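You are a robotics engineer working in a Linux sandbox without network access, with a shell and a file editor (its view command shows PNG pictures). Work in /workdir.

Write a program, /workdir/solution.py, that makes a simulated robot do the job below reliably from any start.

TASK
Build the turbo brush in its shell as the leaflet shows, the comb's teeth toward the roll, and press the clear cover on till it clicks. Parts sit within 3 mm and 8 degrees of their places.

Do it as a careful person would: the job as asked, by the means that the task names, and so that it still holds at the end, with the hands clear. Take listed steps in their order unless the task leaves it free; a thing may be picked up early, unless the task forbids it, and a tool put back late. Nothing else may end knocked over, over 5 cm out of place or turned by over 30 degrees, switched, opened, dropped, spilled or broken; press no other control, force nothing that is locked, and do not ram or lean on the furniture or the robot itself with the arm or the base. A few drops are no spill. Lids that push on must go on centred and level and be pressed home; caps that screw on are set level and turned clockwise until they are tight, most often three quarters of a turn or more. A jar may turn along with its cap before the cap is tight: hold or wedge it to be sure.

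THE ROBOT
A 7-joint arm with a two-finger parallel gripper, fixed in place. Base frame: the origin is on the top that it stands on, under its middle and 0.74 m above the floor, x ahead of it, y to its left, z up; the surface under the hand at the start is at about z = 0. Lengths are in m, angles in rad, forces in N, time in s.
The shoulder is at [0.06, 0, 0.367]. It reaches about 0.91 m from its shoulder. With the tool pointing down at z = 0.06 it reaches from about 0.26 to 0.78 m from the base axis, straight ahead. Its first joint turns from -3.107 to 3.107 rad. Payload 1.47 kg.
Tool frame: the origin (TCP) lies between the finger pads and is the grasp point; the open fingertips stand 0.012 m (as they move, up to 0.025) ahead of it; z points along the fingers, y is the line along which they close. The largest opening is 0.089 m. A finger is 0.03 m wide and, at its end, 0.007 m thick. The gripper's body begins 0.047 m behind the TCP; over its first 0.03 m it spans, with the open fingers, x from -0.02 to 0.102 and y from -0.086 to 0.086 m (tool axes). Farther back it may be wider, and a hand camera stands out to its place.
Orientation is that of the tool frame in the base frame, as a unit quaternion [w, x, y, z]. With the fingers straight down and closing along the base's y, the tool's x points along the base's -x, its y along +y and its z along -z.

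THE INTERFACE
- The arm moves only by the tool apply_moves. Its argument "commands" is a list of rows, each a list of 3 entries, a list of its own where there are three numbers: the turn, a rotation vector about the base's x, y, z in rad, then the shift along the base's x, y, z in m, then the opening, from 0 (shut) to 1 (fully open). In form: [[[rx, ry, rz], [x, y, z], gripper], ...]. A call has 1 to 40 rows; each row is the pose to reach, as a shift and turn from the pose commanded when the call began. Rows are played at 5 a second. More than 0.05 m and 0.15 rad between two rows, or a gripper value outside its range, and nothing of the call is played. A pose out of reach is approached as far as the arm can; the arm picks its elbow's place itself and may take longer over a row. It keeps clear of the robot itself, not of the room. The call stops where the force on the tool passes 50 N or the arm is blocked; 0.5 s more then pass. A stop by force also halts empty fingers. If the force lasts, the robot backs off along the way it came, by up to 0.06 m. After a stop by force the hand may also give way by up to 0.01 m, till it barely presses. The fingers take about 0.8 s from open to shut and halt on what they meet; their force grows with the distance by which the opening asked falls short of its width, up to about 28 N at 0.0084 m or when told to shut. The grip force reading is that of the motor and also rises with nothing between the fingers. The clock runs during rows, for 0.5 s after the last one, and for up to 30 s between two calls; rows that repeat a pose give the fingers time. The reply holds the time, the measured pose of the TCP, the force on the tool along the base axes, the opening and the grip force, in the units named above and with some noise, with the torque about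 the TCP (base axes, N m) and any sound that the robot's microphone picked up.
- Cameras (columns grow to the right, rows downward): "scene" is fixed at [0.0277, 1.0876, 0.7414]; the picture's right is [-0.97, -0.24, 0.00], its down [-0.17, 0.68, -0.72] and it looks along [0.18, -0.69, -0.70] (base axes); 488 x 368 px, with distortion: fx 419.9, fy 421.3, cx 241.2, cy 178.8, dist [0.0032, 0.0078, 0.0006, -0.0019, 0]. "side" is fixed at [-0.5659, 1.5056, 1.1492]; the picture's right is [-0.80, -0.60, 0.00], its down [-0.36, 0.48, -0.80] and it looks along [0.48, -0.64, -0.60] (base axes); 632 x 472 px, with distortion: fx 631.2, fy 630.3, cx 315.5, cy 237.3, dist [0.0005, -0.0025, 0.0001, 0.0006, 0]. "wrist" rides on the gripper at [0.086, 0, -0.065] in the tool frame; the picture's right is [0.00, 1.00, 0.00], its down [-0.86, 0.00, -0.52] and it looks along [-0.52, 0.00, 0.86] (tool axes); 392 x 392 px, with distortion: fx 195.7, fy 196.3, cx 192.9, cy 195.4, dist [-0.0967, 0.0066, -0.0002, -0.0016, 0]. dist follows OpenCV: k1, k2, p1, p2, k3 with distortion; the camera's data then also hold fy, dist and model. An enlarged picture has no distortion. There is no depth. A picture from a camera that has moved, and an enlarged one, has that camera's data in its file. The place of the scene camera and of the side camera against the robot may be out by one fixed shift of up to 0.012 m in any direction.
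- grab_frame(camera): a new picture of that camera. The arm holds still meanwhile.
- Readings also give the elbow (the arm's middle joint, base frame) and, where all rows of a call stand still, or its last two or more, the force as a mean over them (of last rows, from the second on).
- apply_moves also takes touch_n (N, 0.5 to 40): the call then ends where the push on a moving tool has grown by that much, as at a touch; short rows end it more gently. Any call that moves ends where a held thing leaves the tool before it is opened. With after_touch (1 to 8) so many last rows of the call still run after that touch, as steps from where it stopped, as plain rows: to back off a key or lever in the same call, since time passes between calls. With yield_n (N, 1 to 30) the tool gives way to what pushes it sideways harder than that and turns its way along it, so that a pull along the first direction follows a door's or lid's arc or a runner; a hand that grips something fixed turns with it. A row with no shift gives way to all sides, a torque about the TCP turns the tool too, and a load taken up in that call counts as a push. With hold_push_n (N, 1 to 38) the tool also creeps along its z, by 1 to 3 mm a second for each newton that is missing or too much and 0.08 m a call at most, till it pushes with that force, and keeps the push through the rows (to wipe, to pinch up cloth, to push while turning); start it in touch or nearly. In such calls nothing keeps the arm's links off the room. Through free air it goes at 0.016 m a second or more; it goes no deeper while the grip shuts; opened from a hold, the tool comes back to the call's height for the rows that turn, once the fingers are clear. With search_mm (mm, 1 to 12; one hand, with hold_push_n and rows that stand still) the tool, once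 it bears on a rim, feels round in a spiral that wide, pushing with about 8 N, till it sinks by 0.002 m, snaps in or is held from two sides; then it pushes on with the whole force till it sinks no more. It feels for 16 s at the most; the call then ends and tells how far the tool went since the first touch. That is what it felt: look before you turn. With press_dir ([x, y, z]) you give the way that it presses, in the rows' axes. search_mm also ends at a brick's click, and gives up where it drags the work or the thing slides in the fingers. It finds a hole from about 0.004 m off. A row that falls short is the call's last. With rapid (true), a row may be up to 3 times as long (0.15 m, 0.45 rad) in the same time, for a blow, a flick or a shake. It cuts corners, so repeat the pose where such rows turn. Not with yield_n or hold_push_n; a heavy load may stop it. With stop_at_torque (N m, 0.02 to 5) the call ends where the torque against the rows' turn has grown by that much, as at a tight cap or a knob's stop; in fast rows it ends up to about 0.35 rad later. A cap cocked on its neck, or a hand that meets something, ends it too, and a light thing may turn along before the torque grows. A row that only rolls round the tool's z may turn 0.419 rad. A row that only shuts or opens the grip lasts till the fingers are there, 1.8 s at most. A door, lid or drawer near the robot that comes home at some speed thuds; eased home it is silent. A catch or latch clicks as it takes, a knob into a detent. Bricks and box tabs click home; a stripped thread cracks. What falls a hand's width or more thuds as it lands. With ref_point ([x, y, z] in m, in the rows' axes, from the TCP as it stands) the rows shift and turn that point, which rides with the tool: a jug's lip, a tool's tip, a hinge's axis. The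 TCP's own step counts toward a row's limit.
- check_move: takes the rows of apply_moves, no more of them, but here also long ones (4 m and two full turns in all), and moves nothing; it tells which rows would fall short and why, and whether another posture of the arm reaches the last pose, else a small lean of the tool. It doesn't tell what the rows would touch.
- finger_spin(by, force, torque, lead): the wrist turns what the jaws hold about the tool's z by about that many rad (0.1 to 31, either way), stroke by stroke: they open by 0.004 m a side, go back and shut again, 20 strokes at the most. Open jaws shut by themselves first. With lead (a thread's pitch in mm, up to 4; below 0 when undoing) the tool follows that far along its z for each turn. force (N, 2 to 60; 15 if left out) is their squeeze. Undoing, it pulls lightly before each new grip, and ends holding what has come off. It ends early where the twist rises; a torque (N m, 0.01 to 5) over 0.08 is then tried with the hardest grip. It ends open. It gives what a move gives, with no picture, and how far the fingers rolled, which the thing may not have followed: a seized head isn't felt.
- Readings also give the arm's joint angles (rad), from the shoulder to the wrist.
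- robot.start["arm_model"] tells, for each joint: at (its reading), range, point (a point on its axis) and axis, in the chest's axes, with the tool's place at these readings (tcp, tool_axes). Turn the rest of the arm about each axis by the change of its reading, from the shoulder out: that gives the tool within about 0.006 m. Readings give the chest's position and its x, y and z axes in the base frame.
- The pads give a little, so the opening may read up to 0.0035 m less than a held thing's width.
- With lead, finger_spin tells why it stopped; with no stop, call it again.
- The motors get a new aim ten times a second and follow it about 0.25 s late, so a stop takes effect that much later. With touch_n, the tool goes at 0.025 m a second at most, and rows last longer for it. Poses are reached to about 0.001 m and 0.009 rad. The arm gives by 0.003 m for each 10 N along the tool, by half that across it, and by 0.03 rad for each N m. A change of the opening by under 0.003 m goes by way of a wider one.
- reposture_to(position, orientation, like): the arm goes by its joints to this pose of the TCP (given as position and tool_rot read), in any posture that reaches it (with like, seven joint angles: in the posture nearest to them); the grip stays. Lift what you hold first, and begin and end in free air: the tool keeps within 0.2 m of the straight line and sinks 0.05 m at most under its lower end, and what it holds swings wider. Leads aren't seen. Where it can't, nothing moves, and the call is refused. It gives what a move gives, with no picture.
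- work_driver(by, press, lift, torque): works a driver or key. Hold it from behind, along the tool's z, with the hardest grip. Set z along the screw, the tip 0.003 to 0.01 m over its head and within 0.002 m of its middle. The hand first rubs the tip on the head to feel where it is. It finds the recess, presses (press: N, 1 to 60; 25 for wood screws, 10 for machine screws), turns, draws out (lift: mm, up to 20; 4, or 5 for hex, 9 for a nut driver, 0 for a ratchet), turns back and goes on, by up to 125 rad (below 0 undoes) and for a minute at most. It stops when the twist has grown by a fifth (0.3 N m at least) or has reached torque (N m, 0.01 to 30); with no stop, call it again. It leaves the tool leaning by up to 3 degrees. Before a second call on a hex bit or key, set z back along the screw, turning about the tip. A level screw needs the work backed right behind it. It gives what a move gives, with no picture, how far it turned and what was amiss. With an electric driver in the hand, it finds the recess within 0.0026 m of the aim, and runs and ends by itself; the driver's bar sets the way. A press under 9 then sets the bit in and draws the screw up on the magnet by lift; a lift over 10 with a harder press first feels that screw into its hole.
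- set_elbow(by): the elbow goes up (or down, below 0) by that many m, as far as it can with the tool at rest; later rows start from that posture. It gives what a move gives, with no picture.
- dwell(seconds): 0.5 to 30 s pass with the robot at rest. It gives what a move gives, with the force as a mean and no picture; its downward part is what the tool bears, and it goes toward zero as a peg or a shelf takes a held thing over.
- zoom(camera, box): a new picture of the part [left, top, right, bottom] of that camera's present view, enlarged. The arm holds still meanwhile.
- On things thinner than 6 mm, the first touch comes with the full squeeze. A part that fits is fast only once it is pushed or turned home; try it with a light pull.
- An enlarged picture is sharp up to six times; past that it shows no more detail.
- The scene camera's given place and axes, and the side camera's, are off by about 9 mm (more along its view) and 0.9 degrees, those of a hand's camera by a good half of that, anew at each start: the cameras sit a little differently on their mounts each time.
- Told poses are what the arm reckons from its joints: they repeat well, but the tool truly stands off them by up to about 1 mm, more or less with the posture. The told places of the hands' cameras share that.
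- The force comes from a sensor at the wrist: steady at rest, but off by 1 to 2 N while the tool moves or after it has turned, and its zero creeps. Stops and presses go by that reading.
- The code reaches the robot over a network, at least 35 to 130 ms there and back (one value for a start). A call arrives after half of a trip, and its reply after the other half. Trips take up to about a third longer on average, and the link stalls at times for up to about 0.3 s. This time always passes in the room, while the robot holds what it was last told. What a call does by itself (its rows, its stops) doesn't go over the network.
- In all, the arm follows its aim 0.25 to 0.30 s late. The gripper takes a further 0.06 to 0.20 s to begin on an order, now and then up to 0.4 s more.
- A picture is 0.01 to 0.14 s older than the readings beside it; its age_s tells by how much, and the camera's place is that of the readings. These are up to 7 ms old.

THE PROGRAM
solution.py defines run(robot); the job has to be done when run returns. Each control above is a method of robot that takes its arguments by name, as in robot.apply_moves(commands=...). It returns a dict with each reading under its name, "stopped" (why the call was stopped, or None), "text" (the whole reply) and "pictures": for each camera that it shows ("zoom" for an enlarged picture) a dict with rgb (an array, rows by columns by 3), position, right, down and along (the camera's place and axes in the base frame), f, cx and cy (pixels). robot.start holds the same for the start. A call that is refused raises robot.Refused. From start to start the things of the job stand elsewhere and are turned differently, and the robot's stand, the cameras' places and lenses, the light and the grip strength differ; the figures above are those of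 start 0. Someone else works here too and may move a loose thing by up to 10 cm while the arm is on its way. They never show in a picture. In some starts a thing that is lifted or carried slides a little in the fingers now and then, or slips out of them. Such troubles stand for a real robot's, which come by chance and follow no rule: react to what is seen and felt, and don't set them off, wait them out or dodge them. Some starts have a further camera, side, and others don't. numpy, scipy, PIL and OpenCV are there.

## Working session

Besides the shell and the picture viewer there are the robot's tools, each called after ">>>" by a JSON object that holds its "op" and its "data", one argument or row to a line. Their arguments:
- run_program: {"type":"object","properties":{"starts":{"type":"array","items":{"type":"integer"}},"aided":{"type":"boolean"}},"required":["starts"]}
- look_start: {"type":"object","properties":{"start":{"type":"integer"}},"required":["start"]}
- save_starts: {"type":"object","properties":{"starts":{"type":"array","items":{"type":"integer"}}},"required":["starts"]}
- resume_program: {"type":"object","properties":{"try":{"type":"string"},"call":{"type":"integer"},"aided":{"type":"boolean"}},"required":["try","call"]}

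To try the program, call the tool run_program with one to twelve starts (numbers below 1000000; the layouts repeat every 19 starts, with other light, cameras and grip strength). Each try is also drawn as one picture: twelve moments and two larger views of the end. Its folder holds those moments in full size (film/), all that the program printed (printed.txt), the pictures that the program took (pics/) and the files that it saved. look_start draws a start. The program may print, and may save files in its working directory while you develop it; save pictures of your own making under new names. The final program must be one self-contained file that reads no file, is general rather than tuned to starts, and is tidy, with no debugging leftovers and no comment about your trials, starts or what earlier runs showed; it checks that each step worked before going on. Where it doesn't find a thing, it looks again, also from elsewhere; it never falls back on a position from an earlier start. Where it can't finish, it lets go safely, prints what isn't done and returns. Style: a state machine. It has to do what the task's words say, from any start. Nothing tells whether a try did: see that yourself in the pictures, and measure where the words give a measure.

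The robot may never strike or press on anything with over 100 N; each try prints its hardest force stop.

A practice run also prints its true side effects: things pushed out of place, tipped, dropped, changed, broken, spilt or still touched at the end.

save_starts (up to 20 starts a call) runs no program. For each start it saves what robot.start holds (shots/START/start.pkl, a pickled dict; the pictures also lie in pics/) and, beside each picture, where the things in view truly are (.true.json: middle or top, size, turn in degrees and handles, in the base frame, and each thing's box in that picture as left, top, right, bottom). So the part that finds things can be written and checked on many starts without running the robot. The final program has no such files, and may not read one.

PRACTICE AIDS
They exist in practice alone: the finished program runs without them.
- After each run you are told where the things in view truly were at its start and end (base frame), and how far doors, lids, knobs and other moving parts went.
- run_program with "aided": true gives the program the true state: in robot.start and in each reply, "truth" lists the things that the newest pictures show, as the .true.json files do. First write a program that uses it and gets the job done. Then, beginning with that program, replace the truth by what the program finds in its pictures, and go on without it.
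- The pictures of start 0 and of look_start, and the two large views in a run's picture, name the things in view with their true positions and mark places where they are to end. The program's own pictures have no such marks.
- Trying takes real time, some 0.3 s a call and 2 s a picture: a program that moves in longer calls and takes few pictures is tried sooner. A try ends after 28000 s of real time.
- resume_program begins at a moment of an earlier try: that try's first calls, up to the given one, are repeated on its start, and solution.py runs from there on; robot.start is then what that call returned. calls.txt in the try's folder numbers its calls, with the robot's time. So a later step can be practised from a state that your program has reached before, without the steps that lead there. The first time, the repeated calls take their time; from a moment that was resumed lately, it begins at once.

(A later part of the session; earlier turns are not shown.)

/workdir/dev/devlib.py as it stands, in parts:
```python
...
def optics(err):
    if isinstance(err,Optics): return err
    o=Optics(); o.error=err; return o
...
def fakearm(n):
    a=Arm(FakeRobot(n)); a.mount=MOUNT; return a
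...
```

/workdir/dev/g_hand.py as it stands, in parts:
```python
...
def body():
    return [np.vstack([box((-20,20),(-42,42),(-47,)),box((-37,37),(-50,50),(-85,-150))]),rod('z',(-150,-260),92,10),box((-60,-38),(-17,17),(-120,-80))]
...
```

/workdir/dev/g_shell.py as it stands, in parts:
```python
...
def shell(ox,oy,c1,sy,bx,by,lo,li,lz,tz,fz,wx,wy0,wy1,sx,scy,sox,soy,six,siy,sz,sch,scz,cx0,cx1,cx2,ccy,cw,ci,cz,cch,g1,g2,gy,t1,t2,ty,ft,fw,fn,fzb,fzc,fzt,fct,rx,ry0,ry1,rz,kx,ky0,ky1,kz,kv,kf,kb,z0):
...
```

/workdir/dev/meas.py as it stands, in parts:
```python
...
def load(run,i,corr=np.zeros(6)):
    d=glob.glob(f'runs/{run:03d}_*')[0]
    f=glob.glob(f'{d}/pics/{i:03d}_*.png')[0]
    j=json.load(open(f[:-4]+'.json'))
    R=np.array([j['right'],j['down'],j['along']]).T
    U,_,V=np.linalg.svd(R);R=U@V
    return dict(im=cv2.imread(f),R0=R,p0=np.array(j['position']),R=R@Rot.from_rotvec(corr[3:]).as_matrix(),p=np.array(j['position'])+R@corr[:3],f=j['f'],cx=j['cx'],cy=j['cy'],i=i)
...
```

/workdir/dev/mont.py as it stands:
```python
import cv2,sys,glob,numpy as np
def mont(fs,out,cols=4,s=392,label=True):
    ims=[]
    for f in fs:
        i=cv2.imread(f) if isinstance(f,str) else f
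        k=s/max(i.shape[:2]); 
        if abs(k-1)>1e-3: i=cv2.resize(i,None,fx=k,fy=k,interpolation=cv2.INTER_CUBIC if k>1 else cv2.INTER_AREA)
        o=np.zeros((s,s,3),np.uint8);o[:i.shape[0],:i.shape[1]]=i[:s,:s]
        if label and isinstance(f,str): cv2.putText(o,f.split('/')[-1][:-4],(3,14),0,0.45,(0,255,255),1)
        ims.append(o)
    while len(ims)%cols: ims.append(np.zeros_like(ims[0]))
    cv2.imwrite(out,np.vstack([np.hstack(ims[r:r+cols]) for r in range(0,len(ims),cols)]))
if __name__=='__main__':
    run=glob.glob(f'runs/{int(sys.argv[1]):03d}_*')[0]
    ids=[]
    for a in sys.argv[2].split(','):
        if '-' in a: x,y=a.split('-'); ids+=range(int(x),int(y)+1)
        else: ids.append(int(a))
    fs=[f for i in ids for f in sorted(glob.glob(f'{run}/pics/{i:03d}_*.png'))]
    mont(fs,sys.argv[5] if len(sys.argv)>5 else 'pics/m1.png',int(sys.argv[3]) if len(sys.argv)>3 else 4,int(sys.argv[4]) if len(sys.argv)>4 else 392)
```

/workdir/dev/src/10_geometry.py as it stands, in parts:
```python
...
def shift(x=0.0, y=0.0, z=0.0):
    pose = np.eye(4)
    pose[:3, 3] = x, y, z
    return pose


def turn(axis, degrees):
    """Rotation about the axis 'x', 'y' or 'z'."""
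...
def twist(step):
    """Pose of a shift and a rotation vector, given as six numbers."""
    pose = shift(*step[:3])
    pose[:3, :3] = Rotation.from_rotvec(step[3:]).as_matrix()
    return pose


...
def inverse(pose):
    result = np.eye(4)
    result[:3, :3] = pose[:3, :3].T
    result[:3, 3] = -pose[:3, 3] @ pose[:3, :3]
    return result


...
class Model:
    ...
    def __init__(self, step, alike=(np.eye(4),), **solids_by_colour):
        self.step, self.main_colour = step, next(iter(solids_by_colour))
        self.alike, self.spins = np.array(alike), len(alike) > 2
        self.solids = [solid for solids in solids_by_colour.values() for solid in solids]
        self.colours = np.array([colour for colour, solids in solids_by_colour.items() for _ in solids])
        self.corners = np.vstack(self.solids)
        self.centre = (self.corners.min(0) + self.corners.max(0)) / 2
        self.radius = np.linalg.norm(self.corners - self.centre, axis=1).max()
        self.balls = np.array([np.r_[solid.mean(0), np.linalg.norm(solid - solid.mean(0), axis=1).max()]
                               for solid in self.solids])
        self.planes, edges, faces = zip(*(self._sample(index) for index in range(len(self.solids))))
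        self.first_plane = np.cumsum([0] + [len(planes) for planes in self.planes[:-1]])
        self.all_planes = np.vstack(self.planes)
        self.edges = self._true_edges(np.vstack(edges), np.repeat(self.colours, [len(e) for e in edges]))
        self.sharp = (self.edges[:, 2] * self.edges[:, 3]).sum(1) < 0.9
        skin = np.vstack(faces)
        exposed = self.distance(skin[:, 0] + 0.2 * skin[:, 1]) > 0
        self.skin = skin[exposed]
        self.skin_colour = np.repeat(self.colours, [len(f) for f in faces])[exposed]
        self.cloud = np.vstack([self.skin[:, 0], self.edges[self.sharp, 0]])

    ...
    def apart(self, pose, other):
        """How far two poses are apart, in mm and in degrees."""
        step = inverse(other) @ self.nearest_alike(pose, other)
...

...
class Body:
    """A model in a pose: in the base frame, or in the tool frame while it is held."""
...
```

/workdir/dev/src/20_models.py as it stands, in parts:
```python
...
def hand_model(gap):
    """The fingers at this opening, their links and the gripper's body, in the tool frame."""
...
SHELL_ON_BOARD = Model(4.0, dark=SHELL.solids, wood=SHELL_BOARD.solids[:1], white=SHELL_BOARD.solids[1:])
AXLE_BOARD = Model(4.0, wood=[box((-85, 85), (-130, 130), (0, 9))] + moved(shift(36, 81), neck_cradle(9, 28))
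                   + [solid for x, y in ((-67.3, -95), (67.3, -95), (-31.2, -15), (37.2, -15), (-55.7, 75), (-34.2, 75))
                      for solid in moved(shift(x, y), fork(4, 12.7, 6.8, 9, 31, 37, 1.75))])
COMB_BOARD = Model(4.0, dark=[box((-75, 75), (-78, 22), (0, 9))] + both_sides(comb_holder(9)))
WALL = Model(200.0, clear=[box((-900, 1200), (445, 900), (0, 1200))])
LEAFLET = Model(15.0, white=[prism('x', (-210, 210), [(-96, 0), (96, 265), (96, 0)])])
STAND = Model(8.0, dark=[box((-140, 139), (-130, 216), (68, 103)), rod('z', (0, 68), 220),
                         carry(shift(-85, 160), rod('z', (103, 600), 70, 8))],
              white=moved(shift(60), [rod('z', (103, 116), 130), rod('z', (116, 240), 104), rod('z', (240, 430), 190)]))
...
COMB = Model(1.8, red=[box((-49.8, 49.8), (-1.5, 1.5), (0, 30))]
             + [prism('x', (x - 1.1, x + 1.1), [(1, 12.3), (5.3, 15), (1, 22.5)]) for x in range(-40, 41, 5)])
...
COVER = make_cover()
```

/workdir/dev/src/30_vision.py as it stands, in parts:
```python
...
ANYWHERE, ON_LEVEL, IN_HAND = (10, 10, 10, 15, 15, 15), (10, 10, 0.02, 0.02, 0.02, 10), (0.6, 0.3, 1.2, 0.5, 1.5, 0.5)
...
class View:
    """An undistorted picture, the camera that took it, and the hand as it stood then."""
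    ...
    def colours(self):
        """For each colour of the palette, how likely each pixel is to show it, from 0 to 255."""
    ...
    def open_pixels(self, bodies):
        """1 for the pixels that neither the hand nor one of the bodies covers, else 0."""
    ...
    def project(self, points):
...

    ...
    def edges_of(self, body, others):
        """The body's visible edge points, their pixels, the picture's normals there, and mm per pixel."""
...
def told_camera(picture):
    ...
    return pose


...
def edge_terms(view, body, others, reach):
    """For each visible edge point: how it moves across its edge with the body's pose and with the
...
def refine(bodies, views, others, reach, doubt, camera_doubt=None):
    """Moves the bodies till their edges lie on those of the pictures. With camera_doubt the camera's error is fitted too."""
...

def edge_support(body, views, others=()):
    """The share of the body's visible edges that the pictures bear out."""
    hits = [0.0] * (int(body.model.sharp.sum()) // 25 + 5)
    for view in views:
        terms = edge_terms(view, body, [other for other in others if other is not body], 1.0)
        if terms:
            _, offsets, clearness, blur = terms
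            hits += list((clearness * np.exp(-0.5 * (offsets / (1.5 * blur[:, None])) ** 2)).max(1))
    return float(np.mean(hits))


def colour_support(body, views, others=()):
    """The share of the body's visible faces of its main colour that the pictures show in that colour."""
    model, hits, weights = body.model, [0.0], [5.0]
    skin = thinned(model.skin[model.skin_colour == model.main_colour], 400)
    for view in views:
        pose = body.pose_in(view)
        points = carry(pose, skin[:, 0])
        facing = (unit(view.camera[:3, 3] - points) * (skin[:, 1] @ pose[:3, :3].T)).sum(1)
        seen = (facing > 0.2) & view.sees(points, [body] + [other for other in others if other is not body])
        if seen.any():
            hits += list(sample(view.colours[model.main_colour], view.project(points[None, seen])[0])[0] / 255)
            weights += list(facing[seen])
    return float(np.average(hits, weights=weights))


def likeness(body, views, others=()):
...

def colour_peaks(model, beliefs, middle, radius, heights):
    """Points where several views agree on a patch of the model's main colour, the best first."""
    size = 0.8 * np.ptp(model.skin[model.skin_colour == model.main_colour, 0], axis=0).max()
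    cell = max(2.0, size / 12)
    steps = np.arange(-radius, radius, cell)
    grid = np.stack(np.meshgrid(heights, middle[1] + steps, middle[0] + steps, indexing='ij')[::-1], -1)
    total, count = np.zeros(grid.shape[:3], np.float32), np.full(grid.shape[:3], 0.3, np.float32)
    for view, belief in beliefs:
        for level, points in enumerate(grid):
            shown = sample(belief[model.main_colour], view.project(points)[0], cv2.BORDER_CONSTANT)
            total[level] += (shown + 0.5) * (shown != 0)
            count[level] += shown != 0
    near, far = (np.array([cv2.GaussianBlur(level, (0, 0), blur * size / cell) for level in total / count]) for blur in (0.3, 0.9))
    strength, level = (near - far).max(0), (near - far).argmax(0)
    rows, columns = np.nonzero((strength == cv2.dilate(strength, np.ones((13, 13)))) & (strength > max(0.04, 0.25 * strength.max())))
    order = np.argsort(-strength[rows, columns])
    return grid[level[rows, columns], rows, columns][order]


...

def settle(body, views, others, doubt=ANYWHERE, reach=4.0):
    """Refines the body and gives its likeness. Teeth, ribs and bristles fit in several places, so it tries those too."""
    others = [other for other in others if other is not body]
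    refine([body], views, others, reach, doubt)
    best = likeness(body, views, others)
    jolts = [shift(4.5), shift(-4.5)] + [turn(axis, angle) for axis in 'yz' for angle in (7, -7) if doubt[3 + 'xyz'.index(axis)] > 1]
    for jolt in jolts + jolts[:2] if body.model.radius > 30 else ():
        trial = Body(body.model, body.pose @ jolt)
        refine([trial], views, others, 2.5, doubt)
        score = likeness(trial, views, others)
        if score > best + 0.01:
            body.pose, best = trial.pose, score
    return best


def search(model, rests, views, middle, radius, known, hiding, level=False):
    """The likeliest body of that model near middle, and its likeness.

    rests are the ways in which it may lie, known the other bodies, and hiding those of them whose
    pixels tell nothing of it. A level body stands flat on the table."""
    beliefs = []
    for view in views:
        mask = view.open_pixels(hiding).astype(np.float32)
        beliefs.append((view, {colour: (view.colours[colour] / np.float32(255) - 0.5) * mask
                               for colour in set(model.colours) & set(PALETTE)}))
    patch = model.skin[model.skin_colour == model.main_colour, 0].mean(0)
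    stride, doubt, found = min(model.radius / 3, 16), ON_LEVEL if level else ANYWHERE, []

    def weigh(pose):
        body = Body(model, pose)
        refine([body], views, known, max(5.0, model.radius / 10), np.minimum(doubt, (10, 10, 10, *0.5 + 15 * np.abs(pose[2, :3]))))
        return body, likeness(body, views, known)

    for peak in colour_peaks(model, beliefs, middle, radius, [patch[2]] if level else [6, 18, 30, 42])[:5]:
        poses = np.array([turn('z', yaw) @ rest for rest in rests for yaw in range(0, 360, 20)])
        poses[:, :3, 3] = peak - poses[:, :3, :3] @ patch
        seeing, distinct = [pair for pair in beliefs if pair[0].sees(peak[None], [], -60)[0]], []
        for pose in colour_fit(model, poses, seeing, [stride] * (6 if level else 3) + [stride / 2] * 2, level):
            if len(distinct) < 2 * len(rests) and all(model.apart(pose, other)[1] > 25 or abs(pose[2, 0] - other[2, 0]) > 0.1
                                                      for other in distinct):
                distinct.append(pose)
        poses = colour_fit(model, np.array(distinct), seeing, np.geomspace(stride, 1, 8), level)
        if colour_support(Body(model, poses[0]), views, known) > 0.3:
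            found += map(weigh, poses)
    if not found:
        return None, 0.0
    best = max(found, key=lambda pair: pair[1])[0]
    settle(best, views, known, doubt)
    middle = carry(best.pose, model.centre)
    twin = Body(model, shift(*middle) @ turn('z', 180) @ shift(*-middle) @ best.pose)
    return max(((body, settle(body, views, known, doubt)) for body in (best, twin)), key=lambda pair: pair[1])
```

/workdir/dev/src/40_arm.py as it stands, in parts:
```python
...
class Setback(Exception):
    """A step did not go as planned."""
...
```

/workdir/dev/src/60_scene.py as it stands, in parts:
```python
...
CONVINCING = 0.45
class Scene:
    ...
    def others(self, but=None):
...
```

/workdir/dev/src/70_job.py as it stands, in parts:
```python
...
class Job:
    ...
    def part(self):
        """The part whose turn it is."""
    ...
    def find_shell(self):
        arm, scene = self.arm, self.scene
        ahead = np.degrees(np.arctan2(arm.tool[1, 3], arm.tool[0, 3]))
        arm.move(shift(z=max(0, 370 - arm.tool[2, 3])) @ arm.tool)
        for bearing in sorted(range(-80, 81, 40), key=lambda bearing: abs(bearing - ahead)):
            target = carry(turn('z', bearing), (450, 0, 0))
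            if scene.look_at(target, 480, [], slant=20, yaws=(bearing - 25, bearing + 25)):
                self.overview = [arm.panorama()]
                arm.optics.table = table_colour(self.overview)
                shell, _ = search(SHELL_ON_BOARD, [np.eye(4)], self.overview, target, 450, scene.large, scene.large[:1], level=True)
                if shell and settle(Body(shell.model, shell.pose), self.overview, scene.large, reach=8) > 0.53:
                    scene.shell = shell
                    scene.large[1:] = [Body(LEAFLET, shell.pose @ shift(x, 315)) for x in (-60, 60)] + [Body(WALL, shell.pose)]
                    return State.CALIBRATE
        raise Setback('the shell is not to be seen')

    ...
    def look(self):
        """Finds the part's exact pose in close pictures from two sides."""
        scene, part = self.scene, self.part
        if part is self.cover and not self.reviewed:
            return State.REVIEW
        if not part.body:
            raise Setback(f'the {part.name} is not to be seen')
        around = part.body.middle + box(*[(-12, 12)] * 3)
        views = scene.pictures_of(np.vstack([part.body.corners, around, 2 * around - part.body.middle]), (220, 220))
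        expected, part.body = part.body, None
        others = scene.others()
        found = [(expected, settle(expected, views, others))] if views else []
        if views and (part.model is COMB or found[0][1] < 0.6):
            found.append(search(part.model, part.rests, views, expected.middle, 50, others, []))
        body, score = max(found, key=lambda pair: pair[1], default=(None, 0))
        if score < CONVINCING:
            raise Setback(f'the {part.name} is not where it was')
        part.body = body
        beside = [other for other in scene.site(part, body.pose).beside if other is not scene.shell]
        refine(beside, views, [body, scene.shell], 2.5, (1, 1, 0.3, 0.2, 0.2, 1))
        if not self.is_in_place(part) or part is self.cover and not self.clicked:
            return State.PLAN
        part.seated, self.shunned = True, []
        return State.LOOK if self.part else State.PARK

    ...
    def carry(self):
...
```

View /workdir/pics/m1.png

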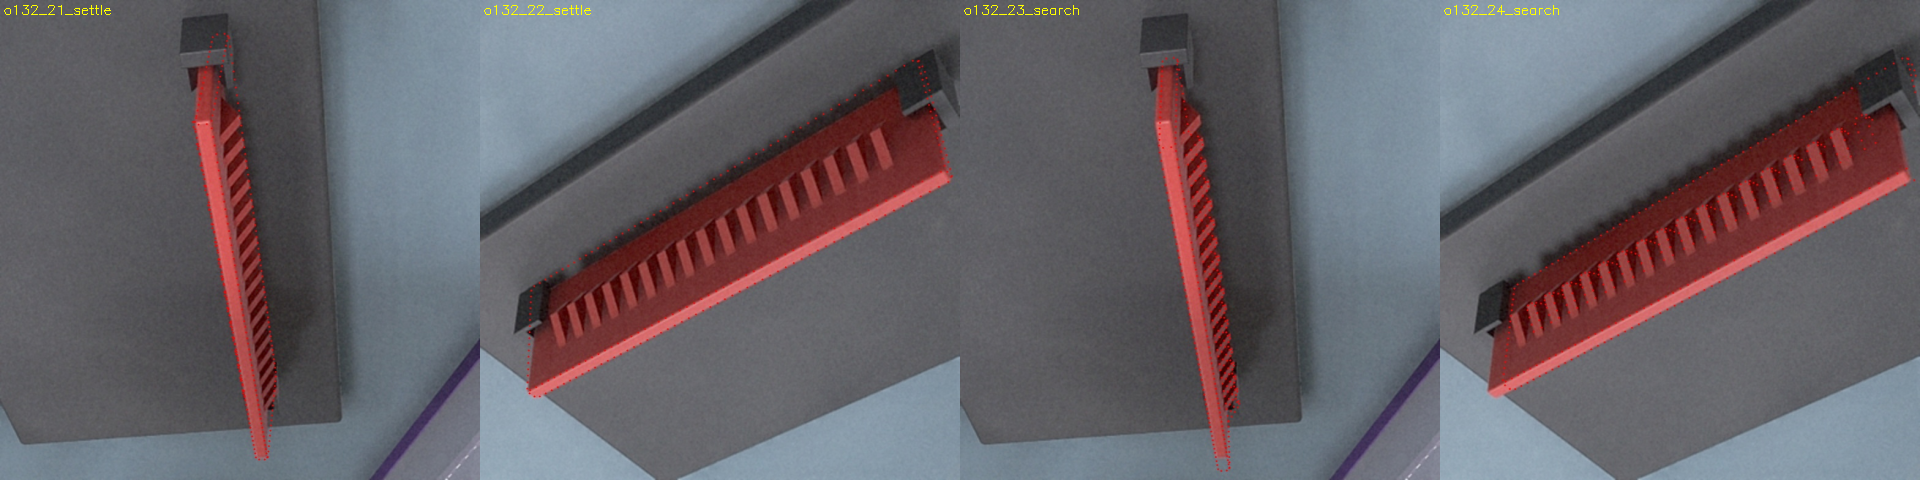

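```bash
cd /workdir/dev; export OMP_NUM_THREADS=1 OPENBLAS_NUM_THREADS=1; ls ../runs/023_start10/pics | sed -n 1,12p | tr '\n' ' '; ls ../runs/023_start10/pics/*zoom.png | wc -l;  grep -c zoom ../runs/023_start10/calls.txt; cat > replay.py <<'E'
from devlib import *
import re
class Replay:
    def __init__(s,name):
        s.d=glob.glob(f'/workdir/runs/{name}*')[0]; s.n=int(s.d.split('start')[-1])
        calls=[int(l.split()[0]) for l in open(s.d+'/calls.txt') if 'zoom' in l]
        files=sorted(glob.glob(s.d+'/pics/*zoom.png'),key=lambda f:int(f.split('/')[-1].split('_')[0]))
        s.files=dict(zip(calls[-len(files):],files)); s.jobs=sorted(int(f.split('job')[-1][:-4]) for f in glob.glob(s.d+'/job*.pkl'))
        s.log=open(s.d+'/printed.txt').read().splitlines()
    def scene(s,call):
        z=pickle.load(open(f'{s.d}/job{max(j for j in s.jobs if j<=call)}.pkl','rb')); arm=fakearm(s.n%19); sc=Scene(arm)
        arm.optics.error,arm.optics.table,arm.mount=z['err'],z['table'],z['mount']
        sc.shell=Body(SHELL_ON_BOARD,z['shell']); sc.large=[Body(m,p) for m,p in zip((STAND,LEAFLET,WALL),z['large'])]
        sc.boards=[Body(COMB_BOARD if c else AXLE_BOARD,p) for c,p in z['boards']]
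        for q,(st,pose) in zip(sc.parts,z['parts']): q.seated,q.body=st,None if pose is None else Body(q.model,pose)
        if z['pans']:
          for told,focal,middle,rgb,tool in pickle.load(open(z['pans'],'rb')):
            sc.panoramas.append(View(dict(rgb=rgb,f=focal,cx=middle[0],cy=middle[1],position=told[:3,3]/1e3,right=told[:3,0],down=told[:3,1],along=told[:3,2]),arm.optics,tool,Body(hand_model(89),np.eye(4),True)))
        s.arm=arm; return sc
    def view(s,call,gap=40):
        f=s.files[call]; j=json.load(open(f[:-4]+'.json')); j['rgb']=cv2.imread(f)[...,::-1].copy()
        return View(j,s.arm.optics,told_camera(j)@inverse(s.arm.mount),Body(hand_model(gap),np.eye(4),True))
    def looks(s,word):
        for l in s.log:
            m=re.match(r'\[(\d+) .*?\] LOOK '+word+r' \[([^\]]*)\]',l)
            if m:
                c=int(m.group(1)); j=max([j for j in s.jobs if j<c]); sc=s.scene(j)
                vs=[s.view(k) for k in s.files if j<k<=c]
                if vs: yield c,sc,vs,sc.shell.pose@twist(np.array(m.group(2).split(),float)/[1,1,1,57.3,57.3,57.3])
E
cat > q1.py <<'E'
from replay import *
def silhouette(body,views,others):
    both=either=0
    for v in views:
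        red=v.colours['red']/255; free=v.open_pixels([]); mask=np.zeros(red.shape,np.uint8)
        for solid in body.model.solids: cv2.fillConvexPoly(mask,cv2.convexHull((v.project(carry(body.pose,solid))[0]*16).astype(np.int32)),1,cv2.LINE_8,4)
        both+=(red*mask*free).sum(); either+=(np.maximum(red,mask)*free).sum()
    return both/either
for name in ['022_start10','022_start3','023_start10','023_start3','023_start7','023_start14']:
    R=Replay(name)
    for c,sc,vs,pose in list(R.looks('comb'))[:3]:
        sc.parts[2].body=None; others=sc.others(); out=[]
        for flip in (0,180):
            for dx in (-5,0,5):
                b=Body(COMB,pose@turn('z',flip)@shift(dx)); refine([b],vs,others,2.5,ANYWHERE)
                out.append(f'{(inverse(pose)@b.pose)[0,3]:+.0f}:{edge_support(b,vs,others):.2f}/{colour_support(b,vs,others):.2f}/{silhouette(b,vs,others):.2f}')
        print(name,c,' '.join(out),flush=True)
E
python q1.py
```

```text
000_scene.json 000_scene.png 000_side.json 000_side.png 000_wrist.json 000_wrist.png 002_wrist.json 002_wrist.png 007_zoom.json 007_zoom.png 008_zoom.json 008_zoom.png 164
164
022_start10 124 -5:0.74/0.90/0.79 -0:0.82/0.94/0.84 +5:0.75/0.90/0.78 +3:0.52/0.89/0.78 -0:0.72/0.85/0.84 -7:0.53/0.82/0.71
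022_start3 126 -5:0.76/0.92/0.73 -0:0.79/0.94/0.77 +5:0.72/0.89/0.71 +6:0.45/0.87/0.67 +0:0.48/0.92/0.74 -3:0.46/0.90/0.73
023_start10 132 -5:0.84/0.94/0.84 +0:0.77/0.91/0.79 +5:0.76/0.90/0.75 +3:0.71/0.85/0.79 -2:0.56/0.90/0.78 -5:0.75/0.88/0.85
023_start10 194 -5:0.73/0.83/0.64 -0:0.80/0.86/0.69 +5:0.74/0.81/0.64 +6:0.62/0.80/0.61 +0:0.70/0.83/0.67 -4:0.62/0.76/0.63
023_start10 225 -5:0.67/0.84/0.62 -0:0.74/0.86/0.66 +5:0.69/0.80/0.62 +2:0.53/0.81/0.64 -2:0.56/0.82/0.64 -6:0.54/0.78/0.52
023_start3 132 -5:0.78/0.91/0.74 -1:0.77/0.93/0.78 +5:0.72/0.86/0.72 +5:0.41/0.86/0.67 -1:0.49/0.91/0.73 -5:0.45/0.87/0.70
023_start3 183 -7:0.60/0.88/0.80 +0:0.70/0.96/0.91 +4:0.54/0.94/0.85 +5:0.58/0.94/0.83 +0:0.67/0.96/0.91 -5:0.60/0.95/0.83
023_start3 221 -5:0.69/0.94/0.82 -0:0.79/0.97/0.91 +5:0.71/0.96/0.84 +2:0.67/0.96/0.89 +0:0.79/0.97/0.91 -8:0.64/0.92/0.78
023_start7 132 -5:0.71/0.90/0.71 -0:0.79/0.94/0.76 +5:0.76/0.91/0.72 -0:0.56/0.83/0.67 -5:0.51/0.79/0.63 -12:0.49/0.71/0.55
023_start7 163 -5:0.79/0.83/0.63 -0:0.85/0.84/0.67 +5:0.76/0.83/0.64 +4:0.60/0.74/0.56 -1:0.66/0.76/0.58 -4:0.65/0.73/0.56
023_start14 132 -5:0.74/0.90/0.76 -0:0.84/0.94/0.81 +5:0.78/0.92/0.76 -0:0.56/0.88/0.73 -0:0.57/0.88/0.73 -12:0.48/0.80/0.61
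023_start14 163 -5:0.70/0.86/0.64 -0:0.76/0.88/0.69 +5:0.69/0.82/0.64 +0:0.56/0.87/0.67 -2:0.52/0.87/0.67 -5:0.53/0.81/0.54
```

```bash
cd /workdir/dev; export OMP_NUM_THREADS=1 OPENBLAS_NUM_THREADS=1; cat t_search.py; python - <<'E'
p='src/30_vision.py'; s=open(p).read()
a=s.index("def edge_support("); b=s.index("def colour_support(")
s=s[:a]+'''def edge_hits(body, views, others):
    """For each visible edge point of the body, how well the pictures bear it out, from 0 to 1."""
    hits = [np.empty(0)]
    for view in views:
        terms = edge_terms(view, body, [other for other in others if other is not body], 1.0)
        if terms:
            _, offsets, clearness, blur = terms
            hits.append((clearness * np.exp(-0.5 * (offsets / (1.5 * blur[:, None])) ** 2)).max(1))
    return np.concatenate(hits)


def edge_support(body, views, others=()):
    """The share of the body's visible edges that the pictures bear out."""
    hits = edge_hits(body, views, others)
    return float(hits.sum() / (len(hits) + body.model.sharp.sum() // 25 + 5))


'''+s[b:]
s=s.replace('''def colour_peaks(''','''def evidence(body, views, others):
    """A measure to choose between poses of one thing: unlike likeness, it grows with each edge that a pose explains."""
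    return (edge_hits(body, views, others) - 0.35).sum() * colour_support(body, views, others)


def colour_peaks(''')
a=s.index("def settle("); b=s.index("def search(")
s=s[:a]+'''def settle(body, views, others, doubt=ANYWHERE, reach=4.0):
    """Refines the body's pose. Teeth, ribs and bristles fit in several places, so it tries those too."""
    others = [other for other in others if other is not body]
    refine([body], views, others, reach, doubt)
    best, slides = evidence(body, views, others), [shift(4.5), shift(-4.5)]
    turns = [turn(axis, angle) for axis in 'yz' for angle in (7, -7) if doubt[3 + 'xyz'.index(axis)] > 1]
    jolts = slides + turns if body.model.radius > 30 else []
    while jolts:
        trial = Body(body.model, body.pose @ jolts.pop(0))
        refine([trial], views, others, 2.5, doubt)
        score = evidence(trial, views, others)
        if score > best + 0.02 * abs(best) + 0.5:
            body.pose, best, jolts = trial.pose, score, slides + jolts[-len(turns):]
    return body


def settle_any_way_round(body, views, others, doubt=ANYWHERE):
    """The body settled, or the same turned end for end or upside down if the pictures speak for that."""
    model, pivot = body.model, shift(*body.model.patch)
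    axes = 'z' if model.spins or doubt is ON_LEVEL or model is COVER else 'zyx'
    poses = [settle(body, views, others, doubt).pose @ pivot @ turn(axis, 180) @ inverse(pivot) for axis in axes[:1]]
    poses += [body.pose @ pivot @ turn(axis, 180) @ inverse(pivot) for axis in axes[1:]]
    twins = [settle(Body(model, pose), views, others, doubt) for pose in poses if model.apart(pose, body.pose)[1] > 90]
    return max([body] + twins, key=lambda twin: evidence(twin, views, others))


'''+s[b:]
s=s.replace("""    patch = model.skin[model.skin_colour == model.main_colour, 0].mean(0)
""","")
s=s.replace("[patch[2]]","[model.patch[2]]").replace("@ patch\n","@ model.patch\n")
a=s.index("    if not found:\n        return None, 0.0")
s=s[:a]+'''    if not found:
        return None, 0.0
    best = settle_any_way_round(max(found, key=lambda pair: pair[1])[0], views, known, doubt)
    return best, likeness(best, views, known)
'''
s=s.replace("""    poses = [settle(body, views, others, doubt).pose @ pivot @ turn(axis, 180) @ inverse(pivot) for axis in axes[:1]]
    poses += [body.pose @ pivot @ turn(axis, 180) @ inverse(pivot) for axis in axes[1:]]
""","""    settle(body, views, others, doubt)
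    poses = [body.pose @ pivot @ turn(axis, 180) @ inverse(pivot) for axis in axes]
""")
open(p,'w').write(s)
p='src/10_geometry.py'; s=open(p).read()
s=s.replace("""        self.cloud = np.vstack""","""        self.patch = self.skin[self.skin_colour == self.main_colour, 0].mean(0)
        self.cloud = np.vstack""")
open(p,'w').write(s)
p='src/70_job.py'; s=open(p).read()
s=s.replace("if shell and settle(Body(shell.model, shell.pose), self.overview, scene.large, reach=8) > 0.53:","if shell and likeness(settle(Body(shell.model, shell.pose), self.overview, scene.large, reach=8), self.overview, scene.large) > 0.53:")
a=s.index("        found = [(expected, settle"); b=s.index("            raise Setback(f'the {part.name} is not where it was')")
s=s[:a]+'''        body = settle_any_way_round(expected, views, others)
        if likeness(body, views, others) < 0.6 and views:
            found, _ = search(part.model, part.rests, views, expected.middle, 50, others, [])
            body = max(filter(None, (body, found)), key=lambda option: evidence(option, views, others))
        if likeness(body, views, others) < CONVINCING:
'''+s[b:]
open(p,'w').write(s)
E
cat > q1.py <<'E'
from replay import *
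for name in ['022_start10','022_start3','023_start10','023_start3','023_start7','023_start14']:
    R=Replay(name)
    for c,sc,vs,pose in list(R.looks('comb'))[:3]:
        e=sc.parts[2].body; sc.parts[2].body=None; others=sc.others(); out=[]; t0=time.time()
        b=settle_any_way_round(Body(COMB,e.pose),vs,others); t=time.time()-t0
        for flip in (np.eye(4),turn('z',180),turn('y',180),turn('x',180)):
          for dx in ((0,-5,5) if flip[0,0]+flip[1,1]==2 else (0,)):
            q=Body(COMB,b.pose@shift(dx,0,15)@flip@shift(0,0,-15)); refine([q],vs,others,2.5,ANYWHERE); out.append(f'{evidence(q,vs,others):.0f}')
        print(name,c,np.round(COMB.apart(b.pose,pose),1),f'{likeness(b,vs,others):.2f}',' '.join(out),f'{t:.1f}s',flush=True)
E
python q1.py
```

```text
from devlib import *
I=np.eye(4); tl=lambda *a:[turn('y',x) for x in a]
R={'turbine':tl(0,-17,60,-60),'gear':tl(0,30,56,90),'comb':[I,turn('x',90),turn('x',-80)],'roll':tl(0),'cover':[I],'neck':tl(3,90,-90),'block1':[I,turn('y',90),turn('x',90),turn('x',180)],'comb board':[I],'axle board':[I]}; R['block2']=R['block1']
for n in map(int,sys.argv[1:]):
    V,C,S=survey(n); W=world(n); fix=[W['stand'],W['leaflet']]; sh=[W['shell'],W['board']]; parts=[]; line=f'{n}: '; t0=time.time(); bo=[]
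    for k in ('turbine','gear','comb','roll','cover','neck','block1','block2','comb board','axle board'):
        lv='board' in k; m=MODELS[k]; t1=time.time()
        b,sc=search(m,R[k],V,S[:3,3],520,fix+sh+parts+bo,fix+parts+sh*lv,lv)
        if b is None: line+=f'{k} NONE; '; continue
        e=min(m.apart(b.pose,W[j].pose) for j in W if MODELS[j] is m)
        line+=f'{k[:5]} {sc:.2f} {e[0]:.0f},{e[1]:.0f}{"!!" if e[0]>3 or e[1]>8 else ""} {time.time()-t1:.1f}s; '
        (bo if lv else parts).append(b)
    print(line,round(time.time()-t0),flush=True)
022_start10 124 [0. 0.] 0.82 357 291 298 170 331 173 2.0s
022_start3 126 [0. 0.] 0.79 259 233 209 99 239 104 1.7s
023_start10 132 [5. 0.] 0.84 371 302 313 184 334 169 1.8s
023_start10 194 [  0.3 179.8] 0.74 264 207 217 166 317 168 3.0s
023_start10 225 [0. 0.] 0.74 288 236 235 83 244 110 2.4s
023_start3 132 [0.5 0.4] 0.78 247 240 207 116 244 117 2.2s
023_start3 183 [  4. 180.] 0.67 317 238 229 163 314 163 2.2s
023_start3 221 [0. 0.] 0.79 429 322 343 195 399 196 2.0s
023_start7 132 [0.3 0.8] 0.76 339 274 302 90 297 146 2.2s
023_start7 163 [0. 0.] 0.85 362 320 302 156 288 155 2.2s
023_start14 132 [0. 0.] 0.84 372 296 325 127 338 141 1.6s
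023_start14 163 [0. 0.] 0.76 314 255 243 107 275 98 2.1s
```

```bash
cd /workdir/dev; export OMP_NUM_THREADS=1 OPENBLAS_NUM_THREADS=1; cat > q2.py <<'E'
from replay import *
ims=[]
for name,k in [('023_start3',1),('023_start3',2),('023_start14',0)]:
    R=Replay(name); c,sc,vs,pose=list(R.looks('comb'))[k]; sc.parts[2].body=None; others=sc.others()
    b=settle(Body(COMB,pose),vs,others)
    for v in vs:
        cpx=v.project(carry(b.pose,[(20,0,15)]))[0][0]; k=5; size=620
        M=np.array([[k,0,size/2-k*cpx[0]],[0,k,size/2-k*cpx[1]]]); im=cv2.warpAffine((255*(v.image[...,::-1]/255)**.7).astype(np.uint8),M,(size,size),flags=cv2.INTER_CUBIC)
        for u,w in v.edges_of(b,others)[1]@M[:,:2].T+M[:,2]: cv2.circle(im,(int(u*16),int(w*16)),20,(0,255,0),-1,cv2.LINE_AA,4)
        ims.append(im)
cv2.imwrite('/workdir/pics/m1.png',np.vstack([np.hstack(ims[0::2]),np.hstack(ims[1::2])]))
E
python q2.py
```

```text
(no output)
```

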